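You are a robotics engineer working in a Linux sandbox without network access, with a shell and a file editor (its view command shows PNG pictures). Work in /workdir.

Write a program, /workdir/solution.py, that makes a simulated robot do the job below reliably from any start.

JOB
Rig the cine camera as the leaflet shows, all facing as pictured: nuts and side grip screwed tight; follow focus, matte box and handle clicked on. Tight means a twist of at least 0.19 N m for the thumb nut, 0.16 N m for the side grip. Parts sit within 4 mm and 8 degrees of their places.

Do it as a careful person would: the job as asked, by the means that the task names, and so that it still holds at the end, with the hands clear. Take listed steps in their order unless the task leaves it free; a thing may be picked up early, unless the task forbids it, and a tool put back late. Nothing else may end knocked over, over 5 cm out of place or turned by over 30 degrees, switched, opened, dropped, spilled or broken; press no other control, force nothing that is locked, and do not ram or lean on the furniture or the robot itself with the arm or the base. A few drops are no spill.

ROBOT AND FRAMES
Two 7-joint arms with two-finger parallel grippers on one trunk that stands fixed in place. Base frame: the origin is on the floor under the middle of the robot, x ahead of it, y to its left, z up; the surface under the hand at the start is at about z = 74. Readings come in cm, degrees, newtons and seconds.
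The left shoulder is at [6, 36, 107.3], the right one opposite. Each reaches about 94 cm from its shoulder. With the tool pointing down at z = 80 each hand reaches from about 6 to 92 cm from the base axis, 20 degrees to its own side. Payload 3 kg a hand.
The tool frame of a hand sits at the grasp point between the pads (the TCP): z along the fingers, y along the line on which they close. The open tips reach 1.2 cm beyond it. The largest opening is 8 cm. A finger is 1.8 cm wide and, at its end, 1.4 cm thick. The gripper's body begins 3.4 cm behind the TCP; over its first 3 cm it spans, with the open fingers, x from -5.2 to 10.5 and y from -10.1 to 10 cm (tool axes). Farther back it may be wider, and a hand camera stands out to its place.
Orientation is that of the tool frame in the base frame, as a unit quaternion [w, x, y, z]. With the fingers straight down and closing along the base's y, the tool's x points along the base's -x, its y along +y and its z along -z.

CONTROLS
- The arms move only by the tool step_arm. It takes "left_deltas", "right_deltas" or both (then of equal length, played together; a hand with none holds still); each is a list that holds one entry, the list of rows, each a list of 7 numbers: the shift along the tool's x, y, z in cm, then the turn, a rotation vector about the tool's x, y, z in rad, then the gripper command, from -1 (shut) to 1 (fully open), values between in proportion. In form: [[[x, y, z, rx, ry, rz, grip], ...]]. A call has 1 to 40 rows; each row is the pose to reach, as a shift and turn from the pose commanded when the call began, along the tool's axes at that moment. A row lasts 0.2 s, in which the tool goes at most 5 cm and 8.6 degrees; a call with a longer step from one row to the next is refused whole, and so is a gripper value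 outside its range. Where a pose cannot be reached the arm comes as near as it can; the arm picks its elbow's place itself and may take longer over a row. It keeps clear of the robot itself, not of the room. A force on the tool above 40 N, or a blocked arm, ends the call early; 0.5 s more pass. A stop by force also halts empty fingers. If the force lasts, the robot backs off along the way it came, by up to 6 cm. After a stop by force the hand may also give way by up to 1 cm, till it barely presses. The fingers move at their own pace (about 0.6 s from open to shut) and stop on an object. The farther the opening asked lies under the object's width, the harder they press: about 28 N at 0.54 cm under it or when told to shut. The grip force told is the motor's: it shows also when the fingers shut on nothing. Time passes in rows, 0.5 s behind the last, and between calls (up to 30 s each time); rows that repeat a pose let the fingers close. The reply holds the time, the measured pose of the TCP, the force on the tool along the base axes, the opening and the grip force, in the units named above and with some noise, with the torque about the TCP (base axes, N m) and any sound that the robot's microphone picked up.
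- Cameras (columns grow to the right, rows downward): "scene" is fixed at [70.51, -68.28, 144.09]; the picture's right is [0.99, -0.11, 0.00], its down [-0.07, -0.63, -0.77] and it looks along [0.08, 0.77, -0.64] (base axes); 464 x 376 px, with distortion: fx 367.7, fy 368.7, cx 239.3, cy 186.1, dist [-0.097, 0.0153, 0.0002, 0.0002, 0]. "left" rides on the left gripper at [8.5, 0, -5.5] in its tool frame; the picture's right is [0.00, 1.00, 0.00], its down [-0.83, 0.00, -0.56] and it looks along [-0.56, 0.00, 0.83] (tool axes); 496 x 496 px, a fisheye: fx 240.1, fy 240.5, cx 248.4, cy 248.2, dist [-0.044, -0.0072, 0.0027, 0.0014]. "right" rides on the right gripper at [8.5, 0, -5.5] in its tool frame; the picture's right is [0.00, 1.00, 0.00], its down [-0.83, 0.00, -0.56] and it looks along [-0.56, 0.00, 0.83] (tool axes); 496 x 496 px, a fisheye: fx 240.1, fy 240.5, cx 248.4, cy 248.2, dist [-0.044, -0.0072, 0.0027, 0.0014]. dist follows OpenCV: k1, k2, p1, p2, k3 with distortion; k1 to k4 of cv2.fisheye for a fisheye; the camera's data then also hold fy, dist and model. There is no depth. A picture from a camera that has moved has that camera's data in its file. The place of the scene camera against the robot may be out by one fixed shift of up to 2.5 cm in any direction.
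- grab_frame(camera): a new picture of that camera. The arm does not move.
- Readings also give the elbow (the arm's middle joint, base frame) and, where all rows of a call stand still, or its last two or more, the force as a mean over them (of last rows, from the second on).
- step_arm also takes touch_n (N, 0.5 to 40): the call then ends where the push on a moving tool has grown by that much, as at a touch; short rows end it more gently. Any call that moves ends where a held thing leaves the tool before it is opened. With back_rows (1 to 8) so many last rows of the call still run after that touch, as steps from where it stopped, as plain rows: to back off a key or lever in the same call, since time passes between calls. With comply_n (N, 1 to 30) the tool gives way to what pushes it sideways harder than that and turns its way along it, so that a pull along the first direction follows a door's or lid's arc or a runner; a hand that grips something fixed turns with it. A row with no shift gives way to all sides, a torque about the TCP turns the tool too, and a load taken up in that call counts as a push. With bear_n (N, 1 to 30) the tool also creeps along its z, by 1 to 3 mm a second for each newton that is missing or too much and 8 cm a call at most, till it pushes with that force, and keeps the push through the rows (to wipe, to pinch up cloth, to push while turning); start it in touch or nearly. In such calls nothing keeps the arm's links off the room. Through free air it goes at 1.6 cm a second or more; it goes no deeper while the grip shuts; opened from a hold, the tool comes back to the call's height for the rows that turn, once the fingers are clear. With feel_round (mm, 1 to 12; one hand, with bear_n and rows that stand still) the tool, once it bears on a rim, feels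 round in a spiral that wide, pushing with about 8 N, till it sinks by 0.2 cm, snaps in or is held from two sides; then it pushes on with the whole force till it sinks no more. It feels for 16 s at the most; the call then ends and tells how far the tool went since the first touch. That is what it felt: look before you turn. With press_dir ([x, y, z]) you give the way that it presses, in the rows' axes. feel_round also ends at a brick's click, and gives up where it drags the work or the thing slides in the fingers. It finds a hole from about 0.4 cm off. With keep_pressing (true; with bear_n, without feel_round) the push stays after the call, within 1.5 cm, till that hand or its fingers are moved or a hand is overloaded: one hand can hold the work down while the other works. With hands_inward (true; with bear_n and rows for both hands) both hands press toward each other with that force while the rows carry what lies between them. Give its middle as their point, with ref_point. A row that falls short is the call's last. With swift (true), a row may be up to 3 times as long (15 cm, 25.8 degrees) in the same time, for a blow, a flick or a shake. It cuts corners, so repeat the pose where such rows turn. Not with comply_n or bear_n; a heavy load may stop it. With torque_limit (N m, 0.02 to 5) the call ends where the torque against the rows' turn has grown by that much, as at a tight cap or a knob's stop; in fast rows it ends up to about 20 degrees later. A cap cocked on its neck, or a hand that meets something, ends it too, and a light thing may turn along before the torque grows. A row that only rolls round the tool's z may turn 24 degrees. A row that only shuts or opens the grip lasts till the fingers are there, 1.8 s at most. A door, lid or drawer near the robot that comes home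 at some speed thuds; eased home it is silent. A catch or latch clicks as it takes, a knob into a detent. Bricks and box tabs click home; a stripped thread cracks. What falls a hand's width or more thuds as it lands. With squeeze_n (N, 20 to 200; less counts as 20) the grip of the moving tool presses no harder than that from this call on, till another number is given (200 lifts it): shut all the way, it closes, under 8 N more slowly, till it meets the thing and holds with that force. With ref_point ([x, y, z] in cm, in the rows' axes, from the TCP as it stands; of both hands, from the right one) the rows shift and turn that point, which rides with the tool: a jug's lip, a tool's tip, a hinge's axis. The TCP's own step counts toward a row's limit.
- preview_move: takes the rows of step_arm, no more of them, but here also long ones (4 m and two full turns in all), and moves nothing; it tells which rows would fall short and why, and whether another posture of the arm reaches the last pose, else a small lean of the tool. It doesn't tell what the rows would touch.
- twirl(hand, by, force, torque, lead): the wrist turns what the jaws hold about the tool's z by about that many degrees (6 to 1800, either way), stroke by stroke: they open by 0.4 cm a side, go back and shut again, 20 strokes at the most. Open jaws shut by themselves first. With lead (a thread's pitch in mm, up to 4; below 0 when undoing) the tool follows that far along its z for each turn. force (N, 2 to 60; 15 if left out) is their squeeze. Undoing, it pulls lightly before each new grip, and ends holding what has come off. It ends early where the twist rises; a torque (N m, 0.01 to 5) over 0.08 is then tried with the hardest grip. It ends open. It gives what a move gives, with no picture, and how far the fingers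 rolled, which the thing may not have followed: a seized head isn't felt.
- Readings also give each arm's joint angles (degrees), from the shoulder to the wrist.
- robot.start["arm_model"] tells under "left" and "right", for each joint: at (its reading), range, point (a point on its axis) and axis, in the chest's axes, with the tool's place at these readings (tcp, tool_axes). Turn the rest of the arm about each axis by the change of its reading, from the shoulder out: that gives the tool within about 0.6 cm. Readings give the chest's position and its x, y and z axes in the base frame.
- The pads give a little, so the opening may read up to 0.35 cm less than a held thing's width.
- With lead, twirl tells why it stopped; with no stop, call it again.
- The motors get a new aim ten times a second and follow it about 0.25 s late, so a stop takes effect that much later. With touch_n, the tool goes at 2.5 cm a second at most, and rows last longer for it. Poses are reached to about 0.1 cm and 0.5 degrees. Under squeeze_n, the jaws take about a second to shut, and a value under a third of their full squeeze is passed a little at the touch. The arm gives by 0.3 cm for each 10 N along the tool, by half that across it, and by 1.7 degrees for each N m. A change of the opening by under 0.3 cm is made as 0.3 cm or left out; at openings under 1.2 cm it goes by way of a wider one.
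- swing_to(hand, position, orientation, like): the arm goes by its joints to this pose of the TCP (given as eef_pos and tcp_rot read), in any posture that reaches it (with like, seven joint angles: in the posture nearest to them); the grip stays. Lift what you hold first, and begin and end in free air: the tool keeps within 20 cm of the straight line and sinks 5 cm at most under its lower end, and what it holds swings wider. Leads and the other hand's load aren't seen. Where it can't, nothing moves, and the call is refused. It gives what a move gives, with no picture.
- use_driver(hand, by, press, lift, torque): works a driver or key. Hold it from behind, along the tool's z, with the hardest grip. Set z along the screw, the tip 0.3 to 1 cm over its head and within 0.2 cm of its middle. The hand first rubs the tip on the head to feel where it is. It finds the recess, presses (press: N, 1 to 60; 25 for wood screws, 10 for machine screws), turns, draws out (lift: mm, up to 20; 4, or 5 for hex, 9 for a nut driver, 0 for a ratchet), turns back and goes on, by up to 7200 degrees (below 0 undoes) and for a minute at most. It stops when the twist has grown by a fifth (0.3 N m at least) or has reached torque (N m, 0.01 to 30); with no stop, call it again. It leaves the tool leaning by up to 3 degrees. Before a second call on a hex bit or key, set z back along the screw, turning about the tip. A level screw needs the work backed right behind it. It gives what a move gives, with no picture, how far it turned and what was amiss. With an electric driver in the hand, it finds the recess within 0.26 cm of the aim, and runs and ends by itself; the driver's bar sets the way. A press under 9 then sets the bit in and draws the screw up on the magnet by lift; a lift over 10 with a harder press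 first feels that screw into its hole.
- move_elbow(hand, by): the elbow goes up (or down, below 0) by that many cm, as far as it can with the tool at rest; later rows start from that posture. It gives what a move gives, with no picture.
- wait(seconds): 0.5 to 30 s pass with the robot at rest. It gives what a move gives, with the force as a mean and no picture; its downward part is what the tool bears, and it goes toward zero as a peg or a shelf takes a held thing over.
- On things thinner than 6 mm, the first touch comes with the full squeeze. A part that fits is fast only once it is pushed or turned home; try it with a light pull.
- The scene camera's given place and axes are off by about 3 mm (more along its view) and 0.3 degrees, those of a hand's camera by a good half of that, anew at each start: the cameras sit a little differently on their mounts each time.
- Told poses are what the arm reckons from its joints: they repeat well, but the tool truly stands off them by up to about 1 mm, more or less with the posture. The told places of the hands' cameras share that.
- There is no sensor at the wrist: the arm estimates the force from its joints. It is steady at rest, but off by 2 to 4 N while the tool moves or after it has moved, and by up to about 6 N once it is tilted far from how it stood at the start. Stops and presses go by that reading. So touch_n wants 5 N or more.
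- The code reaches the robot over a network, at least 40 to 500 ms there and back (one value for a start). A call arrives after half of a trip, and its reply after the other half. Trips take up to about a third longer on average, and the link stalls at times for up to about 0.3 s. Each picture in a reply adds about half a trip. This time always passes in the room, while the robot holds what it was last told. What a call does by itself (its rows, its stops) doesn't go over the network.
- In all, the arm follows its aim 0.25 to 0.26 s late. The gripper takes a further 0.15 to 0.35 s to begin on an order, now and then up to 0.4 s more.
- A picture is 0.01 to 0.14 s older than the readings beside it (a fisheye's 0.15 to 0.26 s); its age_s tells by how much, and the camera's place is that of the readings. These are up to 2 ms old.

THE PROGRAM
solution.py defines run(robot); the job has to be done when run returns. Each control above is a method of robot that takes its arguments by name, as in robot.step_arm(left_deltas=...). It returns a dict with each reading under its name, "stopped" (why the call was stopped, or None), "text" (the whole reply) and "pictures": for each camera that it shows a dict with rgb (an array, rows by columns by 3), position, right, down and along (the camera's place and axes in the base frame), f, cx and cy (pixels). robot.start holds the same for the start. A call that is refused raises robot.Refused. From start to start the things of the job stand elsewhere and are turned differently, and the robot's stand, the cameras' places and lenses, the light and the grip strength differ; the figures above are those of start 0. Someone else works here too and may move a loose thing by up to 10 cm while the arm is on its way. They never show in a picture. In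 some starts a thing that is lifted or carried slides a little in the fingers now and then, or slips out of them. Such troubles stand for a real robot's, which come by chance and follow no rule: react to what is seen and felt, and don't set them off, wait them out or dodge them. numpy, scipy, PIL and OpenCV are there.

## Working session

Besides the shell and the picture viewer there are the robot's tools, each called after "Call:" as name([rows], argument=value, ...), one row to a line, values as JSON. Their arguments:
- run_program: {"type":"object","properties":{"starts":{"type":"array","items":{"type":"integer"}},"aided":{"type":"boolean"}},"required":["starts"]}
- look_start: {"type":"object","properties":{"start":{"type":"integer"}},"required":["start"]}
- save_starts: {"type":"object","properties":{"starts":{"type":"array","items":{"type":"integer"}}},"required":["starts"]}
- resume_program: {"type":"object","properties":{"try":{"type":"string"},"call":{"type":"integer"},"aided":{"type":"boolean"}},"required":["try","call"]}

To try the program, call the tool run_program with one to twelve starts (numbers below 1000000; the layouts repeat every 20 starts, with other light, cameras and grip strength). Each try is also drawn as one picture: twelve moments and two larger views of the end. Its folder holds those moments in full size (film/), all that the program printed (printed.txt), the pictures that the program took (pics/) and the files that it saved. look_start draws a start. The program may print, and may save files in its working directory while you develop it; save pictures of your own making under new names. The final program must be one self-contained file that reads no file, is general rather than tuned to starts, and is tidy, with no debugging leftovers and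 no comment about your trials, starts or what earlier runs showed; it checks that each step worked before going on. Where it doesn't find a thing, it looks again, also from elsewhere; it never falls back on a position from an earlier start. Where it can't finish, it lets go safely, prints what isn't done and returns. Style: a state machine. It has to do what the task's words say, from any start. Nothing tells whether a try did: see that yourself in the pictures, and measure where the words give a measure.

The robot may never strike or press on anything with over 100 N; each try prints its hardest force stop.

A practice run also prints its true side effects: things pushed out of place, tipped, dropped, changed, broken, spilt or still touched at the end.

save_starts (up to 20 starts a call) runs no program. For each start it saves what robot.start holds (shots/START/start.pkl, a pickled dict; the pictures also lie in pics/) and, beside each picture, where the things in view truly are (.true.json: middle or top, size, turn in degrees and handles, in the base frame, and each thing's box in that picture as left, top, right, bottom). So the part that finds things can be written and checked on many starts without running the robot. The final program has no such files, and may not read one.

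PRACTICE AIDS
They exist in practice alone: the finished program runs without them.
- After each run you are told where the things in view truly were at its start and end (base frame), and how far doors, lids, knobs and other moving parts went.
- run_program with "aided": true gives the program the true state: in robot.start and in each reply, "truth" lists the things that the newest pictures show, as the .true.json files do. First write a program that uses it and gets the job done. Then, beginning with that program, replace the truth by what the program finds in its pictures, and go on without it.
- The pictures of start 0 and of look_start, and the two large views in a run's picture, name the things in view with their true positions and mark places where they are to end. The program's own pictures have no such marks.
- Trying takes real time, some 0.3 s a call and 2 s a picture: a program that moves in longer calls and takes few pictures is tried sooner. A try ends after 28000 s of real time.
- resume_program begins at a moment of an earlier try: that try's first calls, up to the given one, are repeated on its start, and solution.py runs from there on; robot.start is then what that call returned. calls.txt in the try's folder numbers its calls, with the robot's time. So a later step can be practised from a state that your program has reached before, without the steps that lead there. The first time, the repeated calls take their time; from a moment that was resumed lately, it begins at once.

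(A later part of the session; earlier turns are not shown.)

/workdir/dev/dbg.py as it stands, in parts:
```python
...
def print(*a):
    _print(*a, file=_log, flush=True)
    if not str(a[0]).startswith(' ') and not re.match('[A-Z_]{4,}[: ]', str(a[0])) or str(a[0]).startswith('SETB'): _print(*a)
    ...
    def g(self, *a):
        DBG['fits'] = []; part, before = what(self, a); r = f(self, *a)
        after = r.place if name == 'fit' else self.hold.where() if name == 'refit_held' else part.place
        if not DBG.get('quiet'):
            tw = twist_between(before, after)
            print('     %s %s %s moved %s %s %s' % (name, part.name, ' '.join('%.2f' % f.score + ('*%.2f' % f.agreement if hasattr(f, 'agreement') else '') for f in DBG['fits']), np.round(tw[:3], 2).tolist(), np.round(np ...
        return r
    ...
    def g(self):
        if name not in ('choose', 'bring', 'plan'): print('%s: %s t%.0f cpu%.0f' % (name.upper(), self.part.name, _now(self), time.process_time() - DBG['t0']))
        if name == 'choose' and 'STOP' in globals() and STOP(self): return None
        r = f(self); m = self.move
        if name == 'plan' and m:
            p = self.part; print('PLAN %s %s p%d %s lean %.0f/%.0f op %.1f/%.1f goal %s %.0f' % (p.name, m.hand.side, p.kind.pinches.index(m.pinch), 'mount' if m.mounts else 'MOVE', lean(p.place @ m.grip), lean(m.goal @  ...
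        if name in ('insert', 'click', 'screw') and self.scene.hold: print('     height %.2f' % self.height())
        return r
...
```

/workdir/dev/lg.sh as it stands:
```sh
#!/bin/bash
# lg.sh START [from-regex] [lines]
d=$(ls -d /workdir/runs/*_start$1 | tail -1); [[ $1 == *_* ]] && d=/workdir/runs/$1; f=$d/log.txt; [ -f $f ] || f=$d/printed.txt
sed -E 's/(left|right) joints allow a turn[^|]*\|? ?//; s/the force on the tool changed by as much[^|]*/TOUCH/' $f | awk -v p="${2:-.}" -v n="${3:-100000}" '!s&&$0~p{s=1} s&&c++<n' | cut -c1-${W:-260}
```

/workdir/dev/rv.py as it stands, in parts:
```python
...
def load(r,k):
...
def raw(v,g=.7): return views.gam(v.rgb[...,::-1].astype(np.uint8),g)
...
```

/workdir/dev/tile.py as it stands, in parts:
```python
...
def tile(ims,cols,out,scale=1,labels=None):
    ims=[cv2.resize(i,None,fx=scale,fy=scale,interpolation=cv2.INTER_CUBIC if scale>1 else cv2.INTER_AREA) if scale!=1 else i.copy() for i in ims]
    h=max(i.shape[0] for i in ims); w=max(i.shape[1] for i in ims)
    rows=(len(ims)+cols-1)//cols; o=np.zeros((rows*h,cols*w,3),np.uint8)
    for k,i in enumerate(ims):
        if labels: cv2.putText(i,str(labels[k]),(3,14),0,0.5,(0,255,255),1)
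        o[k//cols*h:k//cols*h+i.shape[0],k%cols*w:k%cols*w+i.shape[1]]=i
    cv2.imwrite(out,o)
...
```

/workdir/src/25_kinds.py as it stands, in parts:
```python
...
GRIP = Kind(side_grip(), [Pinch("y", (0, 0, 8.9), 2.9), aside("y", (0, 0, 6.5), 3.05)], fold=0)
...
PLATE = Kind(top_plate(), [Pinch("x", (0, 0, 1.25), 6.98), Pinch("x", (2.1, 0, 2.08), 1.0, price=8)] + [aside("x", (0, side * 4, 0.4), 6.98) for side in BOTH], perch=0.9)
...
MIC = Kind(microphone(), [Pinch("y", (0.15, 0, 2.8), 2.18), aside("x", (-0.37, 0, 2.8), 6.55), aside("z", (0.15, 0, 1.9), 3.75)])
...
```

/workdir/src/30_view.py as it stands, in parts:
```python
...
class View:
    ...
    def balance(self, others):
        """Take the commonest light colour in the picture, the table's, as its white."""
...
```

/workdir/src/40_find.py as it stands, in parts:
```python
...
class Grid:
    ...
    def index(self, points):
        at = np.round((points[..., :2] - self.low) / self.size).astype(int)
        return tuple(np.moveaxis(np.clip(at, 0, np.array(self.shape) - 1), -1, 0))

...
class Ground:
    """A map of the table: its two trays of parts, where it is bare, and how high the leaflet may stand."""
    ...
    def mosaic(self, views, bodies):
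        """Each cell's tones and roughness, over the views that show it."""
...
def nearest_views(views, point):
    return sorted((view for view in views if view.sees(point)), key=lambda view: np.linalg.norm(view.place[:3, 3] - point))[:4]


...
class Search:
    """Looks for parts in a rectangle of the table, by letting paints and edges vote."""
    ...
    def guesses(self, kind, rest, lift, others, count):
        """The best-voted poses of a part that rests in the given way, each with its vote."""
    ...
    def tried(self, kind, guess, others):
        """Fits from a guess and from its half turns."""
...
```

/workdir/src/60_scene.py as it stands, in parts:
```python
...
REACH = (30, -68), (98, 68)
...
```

```bash
cd /workdir; W=330 dev/lg.sh 21 "PLAN side grip" 34; echo; W=330 dev/lg.sh 22 "SCREW" 8; for s in 24 39; do W=330 dev/lg.sh $s "SCREW" 4; done
```

```text
PLAN side grip right p0 mount lean 0/0 op 4.9/4.9 goal [ 46.1 -18.2  75. ] -0
APPROACH: side grip t135 cpu20
   #62 t137 r n1  -> [53.88, -2.47, 84.94] w4.88 F[0, 1, -1] 
   #63 t144 r n29  -> [52.72, -31.7, 90.4] w4.88 F[0, 0, 1] 
   #64 view 17 right
     fit side grip 0.71*0.98 moved [0.0, 0.06, -0.05] [-0.3, -0.1, -0.3] ERR [-0.02, -0.03, -0.05] yaw 0.0 tilt 0.3/0.0
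GRASP: side grip t144 cpu20
   #65 t145 r n1  -> [52.71, -31.58, 89.35] w4.88 F[1, 0, 1] 
   #66 t149 r n15 {'touch_n': 7} -> [52.72, -31.64, 83.36] w4.88 F[0, -1, 1] 
   #67 t150 r n1  -> [52.72, -31.64, 83.38] w2.59 F[0, -1, 1] 
   #68 t151 r n4  -> [52.68, -31.68, 85.76] w2.59 F[0, 0, -3] 
ALIGN: side grip t151 cpu20
   #69 t155 r n15  -> [46.58, -18.29, 88.88] w2.59 F[-1, 1, 1] 
   #70 view 18 right
     refit_rig rod base 0.57*0.79 moved [0.07, -0.02, -0.04] [0.0, -0.1, -0.0] ERR [0.05, 0.03, -0.05] yaw -0.1 tilt 0.0/0.0
     refit_held side grip 0.72 0.72 moved [-0.02, -0.01, 0.02] [0.5, 0.1, 0.1] ERR [-0.02, 0.06, -0.03] yaw 0.0 tilt 0.8/1.0
   #71 t158 r n7 {'touch_n': 8} -> [46.58, -18.27, 85.89] w2.59 F[0, 1, 1] 
   #72 view 19 right
     refit_rig rod base 0.55*0.79 moved [-0.01, 0.01, 0.01] [-0.0, -0.0, -0.0] ERR [0.04, 0.04, -0.03] yaw -0.2 tilt 0.1/0.0
     refit_held side grip 0.70 0.69 moved [-0.01, 0.04, 0.02] [0.3, -0.1, 0.1] ERR [-0.0, 0.06, -0.0] yaw 0.0 tilt 0.4/0.0
INSERT: side grip t158 cpu21
   #73 t160 r n2  -> [46.58, -18.29, 85.68] w2.59 F[0, 0, 0] 
   #74 t162 r n12 {'touch_n': 7} -> [46.65, -18.25, 85.25] w2.59 F[-1, 1, 1] stopped in row 8 (right hand): TOUCH
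   #75 t165 r n2 {'feel_round': 4, 'bear_n': 12, 'press_dir': [-0.02, 0.02, 1.0]} -> [46.47, -18.15, 84.44] w2.59 F[0, 2, 1] the right tool went since the first touch: [-0.2, 0.06, -0.79] | stopped in row 2 (right hand): it sank and bears again, or is held from two sides; the commanded pose is now the measured one
     height 0.49
SCREW: side grip t165 cpu21
   #76 t216 r n0 {'hand': 'right', 'by': 720, 'force': 20, 'torque': 0.3, 'lead': 1.5} -> [46.08, -18.15, 84.43] w4.11 F[0, 0, 0] fingers rolled: 720.0 | strokes: 5
   #77 t268 r n0 {'hand': 'right', 'by': 720, 'force': 20, 'torque': 0.3, 'lead': 1.5} -> [46.13, -18.19, 84.33] w4.11 F[0, 1, 1] fingers rolled: 720.0 | strokes: 5
   #78 t314 r n0 {'hand': 'right', 'by': 720, 'force': 20, 'torque': 0.3, 'lead': 1.5} -> [46.17, -18.24, 85.07] w0.00 F[0, 1, 1] stops so far: 1, the hardest at 40 N | stopped: the force on the tool passed its limit at 40 N (the readings are from after the stop); the commanded pose is now the measured one | fingers rolled: 392.
   #79 t316 r n0 {'hand': 'right', 'by': 720, 'force': 20, 'torque': 0.3, 'lead': 1.5} -> [46.16, -18.24, 85.07] w0.00 F[0, 1, 0] stops so far: 1, the hardest at 40 N | fingers rolled: 0.0 | strokes: 0 | stopped: the jaws are shut, and hold nothing
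   #80 t319 r n0 {'hand': 'right', 'by': 720, 'force': 20, 'torque': 0.3, 'lead': 1.5} -> [46.16, -18.24, 85.07] w0.00 F[0, 1, 0] stops so far: 1, the hardest at 40 N | fingers rolled: 0.0 | strokes: 0 | stopped: the jaws are shut, and hold nothing
   #81 t321 r n0 {'hand': 'right', 'by': 720, 'force': 20, 'torque': 0.3, 'lead': 1.5} -> [46.17, -18.24, 85.07] w0.00 F[0, 1, 0] stops so far: 1, the hardest at 40 N | fingers rolled: 0.0 | strokes: 0 | stopped: the jaws are shut, and hold nothing
   #82 t323 r n0 {'hand': 'right', 'by': 720, 'force': 20, 'torque': 0.3, 'lead': 1.5} -> [46.17, -18.24, 85.07] w0.00 F[0, 1, 0] stops so far: 1, the hardest at 40 N | fingers rolled: 0.0 | strokes: 0 | stopped: the jaws are shut, and hold nothing
   #83 t325 r n0 {'hand': 'right', 'by': 720, 'force': 20, 'torque': 0.3, 'lead': 1.5} -> [46.17, -18.24, 85.07] w0.00 F[0, 1, 0] stops so far: 1, the hardest at 40 N | fingers rolled: 0.0 | strokes: 0 | stopped: the jaws are shut, and hold nothing

SCREW: side grip t212 cpu37
   #93 t262 r n0 {'hand': 'right', 'by': 720, 'force': 20, 'torque': 0.3, 'lead': 1.5} -> [46.77, -11.87, 84.13] w4.15 F[2, 1, 0] fingers rolled: 720.0 | strokes: 5
   #94 t321 r n0 {'hand': 'right', 'by': 720, 'force': 20, 'torque': 0.3, 'lead': 1.5} -> [46.75, -11.89, 84.01] w4.12 F[1, -1, 0] fingers rolled: 680.0 | strokes: 6 | stopped: it turns too hard, or the strokes slip, at about 0.27 N m
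   #95 t352 r n0 {'hand': 'right', 'by': 720, 'force': 20, 'torque': 0.3, 'lead': 1.5} -> [46.76, -11.87, 84.21] w4.10 F[0, 0, 0] fingers rolled: 156.0 | strokes: 4 | stopped: the twist at the wrist rose to the torque asked for
     height 0.30
RELEASE: side grip t352 cpu37
   #96 t353 r n1  -> [46.76, -11.87, 84.21] w4.89 F[0, 0, 0] 
   #97 t356 r n7  -> [46.75, -11.69, 91.21] w4.89 F[2, -1, 0] 
SCREW: side grip t183 cpu25
   #78 t234 r n0 {'hand': 'right', 'by': 720, 'force': 20, 'torque': 0.3, 'lead': 1.5} -> [50.93, -9.1, 84.36] w4.12 F[-1, 0, 0] fingers rolled: 720.0 | strokes: 6
   #79 t286 r n0 {'hand': 'right', 'by': 720, 'force': 20, 'torque': 0.3, 'lead': 1.5} -> [50.84, -9.09, 84.4] w4.08 F[0, 1, 1] fingers rolled: 720.0 | strokes: 6
   #80 t318 r n0 {'hand': 'right', 'by': 720, 'force': 20, 'torque': 0.3, 'lead': 1.5} -> [50.79, -9.18, 84.99] w0.00 F[2, 0, 2] fingers rolled: 154.0 | strokes: 3 | stopped: the grip shut on nothing
SCREW: side grip t178 cpu24
   #77 t230 r n0 {'hand': 'right', 'by': 720, 'force': 20, 'torque': 0.3, 'lead': 1.5} -> [46.84, -10.41, 84.33] w4.12 F[0, 0, -1] fingers rolled: 720.0 | strokes: 5
   #78 t283 r n0 {'hand': 'right', 'by': 720, 'force': 20, 'torque': 0.3, 'lead': 1.5} -> [46.83, -10.39, 84.29] w4.09 F[0, 1, 1] fingers rolled: 720.0 | strokes: 5
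   #79 t342 r n0 {'hand': 'right', 'by': 720, 'force': 20, 'torque': 0.3, 'lead': 1.5} -> [46.78, -10.34, 85.11] w0.00 F[0, 0, -2] stops so far: 1, the hardest at 40 N | stopped: the force on the tool passed its limit at 40 N (the readings are from after the stop); the commanded pose is now the measured one | fingers rolled: 486
```

```bash
cd /workdir; W=700 dev/lg.sh 22 | grep -E "stock|^[a-z]|SURVEY" | cut -c1-620 | head -8; W=230 dev/lg.sh 22 "RELEASE: side" | grep -vE "^   #[0-9]+ (view|t[0-9]+ [lr] n[0-9]+  ->)|^(APPROACH|GRASP|ALIGN|INSERT|RELEASE)|stock" | sed -E 's/; the commanded.*//; s/stopped in row//' | head -75
```

```text
SURVEY: rod base t0 cpu0
     stock rod base [65.9, -5.3, 73.9]/159/0, follow focus [52.3, 28.0, 74.4]/-90/0, side grip None, cage post [58.2, -26.9, 74.3]/0/0, cage post [58.2, -27.0, 74.2]/0/0, cine camera [65.3, 23.6, 74.3]/-90/0, matte box [67.7, 38.8, 74.3]/-70/0, teal filter [49.9, 39.0, 74.5]/-89/0, orange filter [49.8, 34.4, 74.4]/-89/0, top plate None, thumb nut [48.1, -22.0, 74.3]/0/0, thumb nut None, microphone None, battery [53.9, 22.2, 74.4]/90/0, top handle [69.2, -26.7, 74.3]/-88/0, field monitor [37.2, -30.6, 74.6]/-180/25
SURVEY: side grip t149 cpu25
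     stock side grip [53.2, -24.4, 74.5]/0/0, cage post [58.2, -26.9, 74.4]/0/0, cage post [58.2, -27.0, 74.4]/0/0, cine camera [65.3, 23.6, 74.4]/-90/0, matte box [67.7, 38.8, 74.3]/-70/0, teal filter [49.9, 38.9, 74.5]/-89/0, orange filter [49.8, 34.4, 74.4]/-89/0, top plate [47.4, -23.8, 74.1]/-180/1, thumb nut [48.1, -22.0, 74.4]/0/0, thumb nut [84.2, -38.8, 74.1]/0/0, microphone [88.6, -45.1, 74.5]/-1/0, battery [53.9, 22.2, 74.4]/90/0, top handle [69.2, -26.7, 74.4]/-88/0, field monitor [66.4, -37.8, 74.3]/-89/0
cage post: it is no longer where it was seen
SURVEY: cage post t395 cpu38
     stock cage post [58.2, -21.8, 74.4]/0/0, cine camera [65.3, 23.6, 74.3]/-90/0, matte box [67.7, 38.8, 74.3]/-70/0, teal filter [49.9, 39.0, 74.5]/-89/0, orange filter [49.8, 34.5, 74.4]/-90/0, top plate None, thumb nut [48.1, -22.0, 74.3]/0/0, thumb nut [84.1, -38.8, 74.1]/0/0, microphone None, battery [53.9, 22.2, 74.4]/90/0, top handle [69.2, -26.7, 74.3]/-89/0, field monitor [66.4, -37.7, 74.3]/-89/0
SURVEY: top plate t603 cpu52
     fit side grip 0.63*0.94 moved [-0.03, -0.05, -0.06] [0.0, 0.3, 0.0] ERR [0.0, -0.07, -0.06] yaw 0.0 tilt 0.4/0.0
PLAN cage post right p0 mount lean 0/0 op 3.6/3.6 goal [50.1 -5.8 78. ] 0
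     fit cage post 0.81*0.87 moved [0.06, -0.02, 0.0] [-0.3, -0.0, 0.0] ERR [-0.05, -0.08, 0.0] yaw 0.0 tilt 0.3/0.0
   #103 t365 r n15 {'touch_n': 7} -> [58.33, -26.84, 80.73] w3.59 F[1, -1, 1] 
     refit_rig rod base 0.55*0.75 moved [-0.06, -0.02, -0.09] [0.0, -0.0, -0.1] ERR [-0.02, 0.01, -0.08] yaw 0.2 tilt 0.0/0.0
     refit_held cage post 0.61 0.68 moved [0.08, 0.04, -0.02] [0.1, -0.7, -0.0] ERR [0.01, 0.02, 0.03] yaw 0.0 tilt 0.6/0.0
   #108 t374 r n7 {'touch_n': 8} -> [50.05, -5.76, 93.88] w1.56 F[0, 0, 0] 
     refit_rig rod base 0.55*0.75 moved [0.01, 0.0, -0.01] [-0.0, 0.0, 0.0] ERR [-0.0, 0.02, -0.09] yaw 0.2 tilt 0.0/0.0
     refit_held cage post 0.60 0.66 moved [0.01, -0.0, -0.02] [-0.0, -0.0, -0.0] ERR [-0.01, -0.07, -0.08] yaw 0.0 tilt 0.1/1.0
   #111 t382 r n29 {'touch_n': 7} -> [50.09, -5.77, 84.33] w1.56 F[2, -1, 0]  27 (right hand): TOUCH
     height 0.09
     fit cage post 0.61*0.91 moved [-0.03, 0.02, -0.01] [-0.1, 0.0, 0.0] ERR [-0.01, 0.05, -0.12] yaw 0.0 tilt 0.1/0.0
PLAN cage post right p0 mount lean 0/0 op 3.6/3.6 goal [58.4 -5.7 77.9] 30
     fit cage post 0.00*0.11 moved [0.02, -0.05, -0.0] [0.0, 0.0, 0.0] ERR [-0.01, -5.22, -0.0] yaw 0.0 tilt 0.0/0.0
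cage post: it is no longer where it was seen
RECOVER: cage post t392 cpu38
SURVEY: cage post t395 cpu38
PLAN cage post right p0 mount lean 0/0 op 3.6/3.6 goal [58.3 -5.7 77.9] 120
     fit cage post 0.80*0.91 moved [0.06, 0.04, -0.1] [0.1, -0.0, 0.4] ERR [0.01, 0.0, -0.1] yaw 0.0 tilt 0.1/0.0
   #141 t444 r n15 {'touch_n': 7} -> [58.18, -21.78, 80.66] w3.56 F[1, 0, 1] 
     refit_rig rod base 0.55*0.78 moved [0.1, -0.03, -0.03] [0.0, -0.1, -0.1] ERR [0.0, -0.01, -0.06] yaw 0.3 tilt 0.0/0.0
     refit_held cage post 0.75 0.77 moved [-0.0, -0.04, 0.05] [-0.1, -0.2, 0.0] ERR [-0.03, -0.02, 0.03] yaw 0.0 tilt 0.1/0.0
   #146 t455 r n7 {'touch_n': 8} -> [58.31, -5.8, 94.01] w1.50 F[2, -1, 1] 
     refit_rig rod base 0.55*0.78 moved [-0.02, 0.02, -0.03] [-0.0, 0.0, 0.1] ERR [-0.02, 0.01, -0.09] yaw 0.4 tilt 0.0/0.0
     refit_held cage post 0.76 0.77 moved [-0.01, -0.0, 0.02] [-0.0, 0.2, 0.0] ERR [-0.01, 0.01, -0.08] yaw 0.0 tilt 0.3/0.0
   #149 t463 r n29 {'touch_n': 7} -> [58.36, -5.71, 84.25] w1.50 F[2, -2, 1]  29 (right hand): TOUCH
     height 0.08
     fit cage post 0.69*0.93 moved [-0.02, -0.02, 0.02] [-0.3, 0.4, 0.0] ERR [0.02, -0.03, -0.1] yaw 0.0 tilt 0.5/0.0
PLAN cine camera left p0 mount lean 0/0 op 7.5/7.5 goal [54.2 -3.4 77.9] -90
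     fit cine camera 0.60*0.94 moved [0.11, 0.06, -0.04] [-0.3, 0.0, -0.0] ERR [-0.07, 0.07, -0.05] yaw -0.1 tilt 0.3/0.0
   #158 t484 l n15 {'touch_n': 7} -> [65.42, 25.27, 80.14] w7.51 F[1, 0, 0] 
     refit_rig rod base 0.62*0.73 moved [-0.04, 0.11, 0.04] [0.0, -0.0, -0.3] ERR [-0.06, 0.14, -0.05] yaw 0.0 tilt 0.0/0.0
     refit_held cine camera 0.55 0.55 moved [0.03, 0.08, -0.07] [1.0, -0.1, 0.4] ERR [0.03, 0.09, -0.05] yaw -0.2 tilt 0.8/0.0
   #163 t494 l n7 {'touch_n': 8} -> [54.13, -1.56, 84.85] w5.59 F[1, -2, -3] 
     refit_rig rod base 0.59*0.75 moved [0.01, -0.0, 0.01] [0.0, 0.0, -0.0] ERR [-0.05, 0.13, -0.03] yaw 0.0 tilt 0.0/0.0
     refit_held cine camera 0.54 0.54 moved [-0.01, 0.0, -0.0] [0.0, 0.0, 0.1] ERR [0.02, 0.11, -0.08] yaw 0.1 tilt 0.2/1.0
   #166 t499 l n11 {'touch_n': 7} -> [54.2, -1.61, 83.77] w5.59 F[0, -1, -3]  11 (left hand): TOUCH
     height -0.01
     fit cine camera 0.70*0.91 moved [0.01, 0.0, -0.07] [0.5, 0.1, -0.3] ERR [-0.05, 0.1, -0.11] yaw -0.3 tilt 0.6/0.0
PLAN matte box left p0 mount lean 0/0 op 3.0/3.0 goal [54.1  9.8 75.9] -90
     fit matte box 0.75*0.91 moved [0.02, 0.08, -0.07] [0.0, 0.2, -0.1] ERR [-0.06, 0.05, -0.07] yaw -0.2 tilt 0.2/0.0
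   #174 t513 l n15 {'touch_n': 7} -> [67.96, 38.05, 84.49] w2.98 F[2, 0, 0] 
     refit_rig rod base 0.62*0.82 moved [0.01, 0.04, -0.0] [0.0, -0.0, 0.2] ERR [-0.04, 0.17, -0.04] yaw 0.2 tilt 0.0/0.0
     refit_held matte box 0.65 0.65 moved [-0.08, -0.02, 0.02] [0.0, 0.2, -0.2] ERR [0.01, 0.1, -0.06] yaw 0.0 tilt 0.1/0.0
   #179 t528 l n7 {'touch_n': 8} -> [54.06, 8.98, 87.92] w3.95 F[2, 0, -1] 
     refit_rig rod base 0.57*0.80 moved [-0.0, -0.0, -0.0] [0.0, -0.0, 0.0] ERR [-0.04, 0.16, -0.04] yaw 0.2 tilt 0.1/0.0
     refit_held matte box 0.65 0.65 moved [-0.0, -0.01, 0.0] [-0.0, -0.0, 0.1] ERR [-0.03, 0.07, -0.11] yaw -0.1 tilt 0.1/0.0
   #182 t533 l n14 {'touch_n': 7} -> [54.1, 8.95, 86.21] w3.95 F[2, 0, 1]  13 (left hand): TOUCH
     height 0.16
CLICK: matte box t533 cpu50
   #183 t535 l n8 {'touch_n': 30} -> [54.17, 8.94, 86.07] w3.95 F[-2, 2, 22] heard: snap
     height 0.02
     fit matte box 0.73*0.95 moved [-0.03, -0.06, 0.02] [0.1, 0.2, -0.0] ERR [0.01, 0.05, -0.06] yaw 0.1 tilt 0.2/0.0
PLAN teal filter left p0 mount lean 0/0 op 4.5/4.5 goal [54.1  8.1 78.6] -90
     fit teal filter 0.68*0.85 moved [0.03, 0.04, 0.01] [-0.4, 0.2, -0.7] ERR [-0.08, 0.04, 0.01] yaw 0.0 tilt 0.4/0.0
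   #192 t550 l n15 {'touch_n': 7} -> [49.84, 39.09, 84.04] w4.55 F[1, -1, 0] 
     refit_rig rod base 0.63*0.57 moved [-0.05, -0.05, 0.01] [-0.0, 0.0, -0.1] ERR [0.01, 0.12, -0.03] yaw 0.1 tilt 0.0/0.0
     fit matte box 0.75*0.96 moved [-0.01, 0.0, -0.0] [0.1, 0.1, -0.0] ERR [-0.02, 0.07, -0.08] yaw 0.1 tilt 0.1/0.0
     refit_held teal filter 0.72 0.72 moved [-0.04, -0.04, 0.0] [-0.3, -0.3, -0.2] ERR [0.01, 0.01, 0.01] yaw 0.0 tilt 0.4/1.0
   #197 t560 l n7 {'touch_n': 8} -> [54.04, 8.15, 96.71] w2.55 F[1, -1, -1] 
     refit_rig rod base 0.60*0.57 moved [0.02, 0.0, -0.0] [0.0, 0.0, 0.1] ERR [0.03, 0.12, -0.03] yaw 0.2 tilt 0.0/0.0
     fit matte box 0.73*0.96 moved [-0.01, 0.0, 0.0] [0.0, 0.0, 0.0] ERR [-0.01, 0.07, -0.08] yaw 0.2 tilt 0.2/0.0
     refit_held teal filter 0.69 0.69 moved [-0.0, -0.0, -0.0] [0.0, -0.0, 0.1] ERR [0.03, 0.01, -0.03] yaw 0.0 tilt 0.2/0.0
   #200 t568 l n27 {'touch_n': 7} -> [54.09, 8.08, 88.2] w2.55 F[1, -2, 1]  27 (left hand): TOUCH
     height 0.01
     fit teal filter 0.66*0.96 moved [0.09, 0.01, 0.0] [-0.0, -0.6, 0.8] ERR [0.04, 0.05, -0.05] yaw 0.0 tilt 0.4/0.0
PLAN orange filter left p0 mount lean 0/0 op 4.5/4.5 goal [54.1  9.8 78.6] -90
     fit orange filter 0.69*0.88 moved [0.02, 0.02, 0.03] [-0.3, 0.3, -0.2] ERR [-0.1, 0.08, 0.03] yaw 0.0 tilt 0.4/0.0
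   #208 t581 l n15 {'touch_n': 7} -> [49.78, 34.61, 84.09] w4.55 F[1, -2, 0] 
     refit_rig rod base 0.69*0.92 moved [0.02, 0.04, 0.02] [-0.0, -0.0, 0.1] ERR [0.04, 0.16, -0.01] yaw 0.2 tilt 0.0/0.0
     fit matte box 0.72*0.94 moved [-0.01, -0.01, -0.0] [-0.0, -0.0, -0.0] ERR [-0.02, 0.11, -0.07] yaw 0.2 tilt 0.1/0.0
     refit_held orange filter 0.69 0.69 moved [-0.03, -0.04, 0.01] [0.0, -0.5, 0.4] ERR [0.01, 0.03, -0.02] yaw 0.0 tilt 0.5/1.0
   #213 t591 l n7 {'touch_n': 8} -> [54.0, 9.94, 96.72] w2.55 F[1, -1, 1] 
     refit_rig rod base 0.66*0.89 moved [0.01, -0.01, 0.02] [0.0, -0.0, 0.0] ERR [0.05, 0.15, 0.01] yaw 0.2 tilt 0.0/0.0
     fit matte box 0.69*0.90 moved [-0.01, 0.01, 0.01] [0.1, -0.0, -0.1] ERR [-0.03, 0.09, -0.04] yaw 0.1 tilt 0.2/0.0
```

```bash
cd /workdir; export OMP_NUM_THREADS=1 OPENBLAS_NUM_THREADS=1; cat > dev/g5.py <<'E'
from rv import *
ims=[]
for r in sys.argv[1:]:
    vs=[load(r,k) for k in range(8)]; g=Ground(vs,[]); l=g.mosaic(vs,[])
    ims+=[cv2.cvtColor(np.uint8(np.clip(a,0,255)),cv2.COLOR_GRAY2BGR)[::-1,::-1] for a in (g.top*200,l[0]*200+200,l[2]*500+128)]
    print(r,[np.round(v.white).tolist() for v in vs])
tile(ims,3,'v/a.png',1.6)
E
python3 dev/g5.py 22 21
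```

```text
22 [[197.0, 193.0, 183.0], [194.0, 181.0, 166.0], [198.0, 184.0, 167.0], [217.0, 207.0, 192.0], [171.0, 171.0, 165.0], [188.0, 195.0, 204.0], [179.0, 173.0, 162.0], [175.0, 174.0, 166.0]]
21 [[141.0, 144.0, 139.0], [135.0, 136.0, 131.0], [144.0, 138.0, 127.0], [139.0, 137.0, 130.0], [165.0, 165.0, 158.0], [196.0, 189.0, 173.0], [227.0, 220.0, 203.0], [200.0, 200.0, 191.0]]
```

View /workdir/v/a.png

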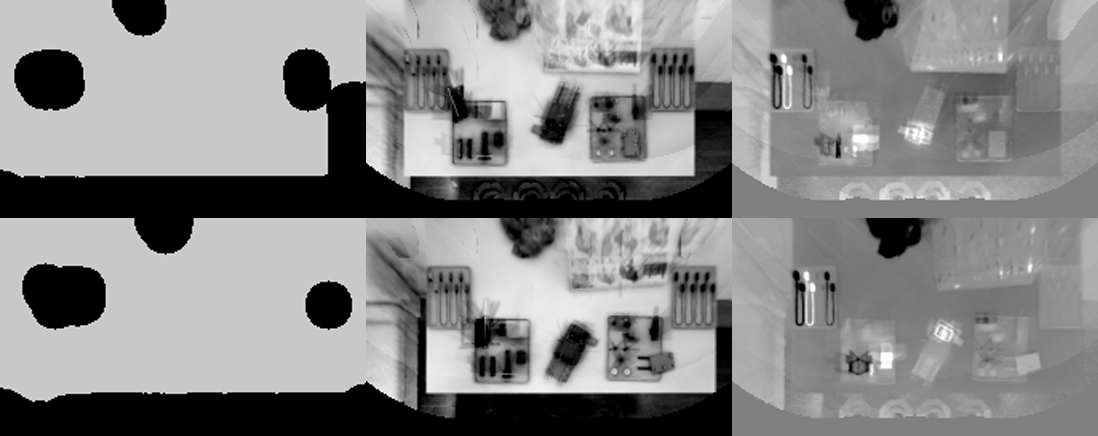

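```bash
cd /workdir; export OMP_NUM_THREADS=1 OPENBLAS_NUM_THREADS=1; cat > dev/g6.py <<'E'
from rv import *
r=sys.argv[1]; vs=[load(r,k) for k in range(8)]
for v in vs: v.balance([])
print([np.round(v.white).tolist() for v in vs])
S=Search(vs,Ground(vs,[]),*REACH)
for K in (GRIP,PLATE,MIC):
    for vote,g in S.guesses(K,0,K.perch,[],3):
        print('%.3f'%vote,np.round(g[:3,3],1),[('%.2f*%.2f'%(f.score,f.agreement)) for f in S.tried(K,g,[])],[vs.index(v) for v in nearest_views(vs,g[:3,3])])
tile([raw(v,1) for v in vs[4:]],4,'v/a.png',.8)
E
python3 dev/g6.py 22
```

```text
[[197.0, 193.0, 183.0], [194.0, 181.0, 166.0], [198.0, 184.0, 167.0], [217.0, 207.0, 192.0], [171.0, 171.0, 165.0], [188.0, 195.0, 204.0], [179.0, 173.0, 162.0], [175.0, 174.0, 166.0]]
0.367 [ 53.  -24.5  74.2] ['0.61*0.93'] [6, 5, 7, 4]
0.365 [ 68.  -22.5  74.2] ['0.21*0.74'] [6, 5, 7, 4]
0.300 [ 68.  -20.   74.2] ['0.22*0.58'] [6, 5, 7, 4]
0.315 [47.5 38.5 75.1] ['0.26*0.68', '0.24*0.63'] [0, 1, 3]
0.308 [60.  23.5 75.1] ['0.27*0.80', '0.27*0.75'] [2, 1, 3, 0]
0.308 [ 47.  -23.   75.1] ['0.31*0.88', '0.30*0.88'] [7, 4, 3]
0.480 [ 63.5 -28.4  74.2] ['0.64*0.82', '0.35*0.42'] [5, 6, 4, 7]
0.473 [44.7 28.3 74.2] ['0.26*0.74', '0.33*0.47'] [0, 3, 7]
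0.438 [45.5 26.1 74.2] ['0.31*0.84', '0.31*0.66'] [0, 3, 7]
```

View /workdir/v/a.png

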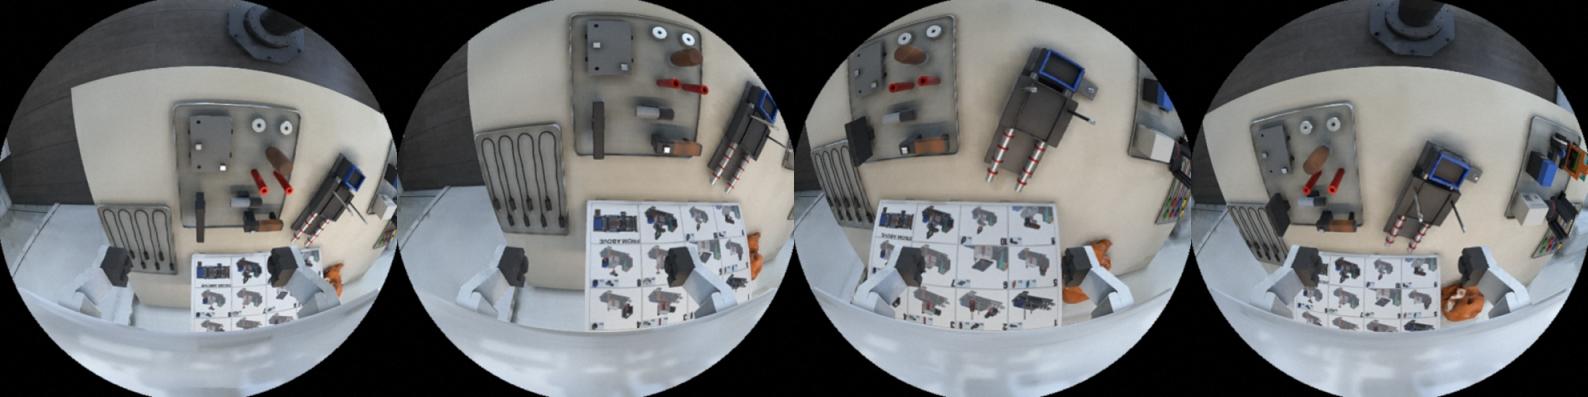

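```bash
cd /workdir && ls && wc -l src/*.py dev/*.py && cat mk.sh
```

```text
__pycache__
dev
mk.sh
pics
runs
shots
solution.py
src
start0
v
    90 src/00_head.py
   161 src/10_shape.py
   143 src/20_models.py
   104 src/25_kinds.py
   133 src/30_view.py
   135 src/35_fit.py
   222 src/40_find.py
   207 src/50_arm.py
   180 src/60_scene.py
   224 src/70_plan.py
   318 src/80_job.py
    32 dev/arm.py
    40 dev/base.py
     6 dev/c.py
    22 dev/col1.py
    12 dev/col2.py
    80 dev/dbg.py
    12 dev/e1.py
    47 dev/e2.py
    35 dev/e3.py
    22 dev/e4.py
    19 dev/e5.py
    18 dev/e6.py
    13 dev/e7.py
    12 dev/e8.py
    22 dev/fit1.py
    19 dev/fit2.py
    16 dev/g1.py
     5 dev/g2.py
    14 dev/g3.py
     9 dev/g4.py
     7 dev/g5.py
     9 dev/g6.py
    18 dev/io_.py
    24 dev/lib.py
    79 dev/mfit.py
    38 dev/mock.py
    24 dev/rv.py
    11 dev/show1.py
    10 dev/sub.py
    15 dev/sv.py
     9 dev/t1.py
     3 dev/t10.py
    15 dev/t2.py
    14 dev/t3.py
    13 dev/t4.py
    10 dev/t5.py
     6 dev/t6.py
     8 dev/t7.py
    23 dev/t8.py
     6 dev/t9.py
    15 dev/tfit.py
    12 dev/tile.py
    29 dev/tmount.py
     8 dev/tolerant.py
     9 dev/truth.py
    30 dev/views.py
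    85 dev/x.py
  2902 total
#!/bin/bash
cd /workdir; cat "$@" > solution.py; python3 -m py_compile solution.py
```

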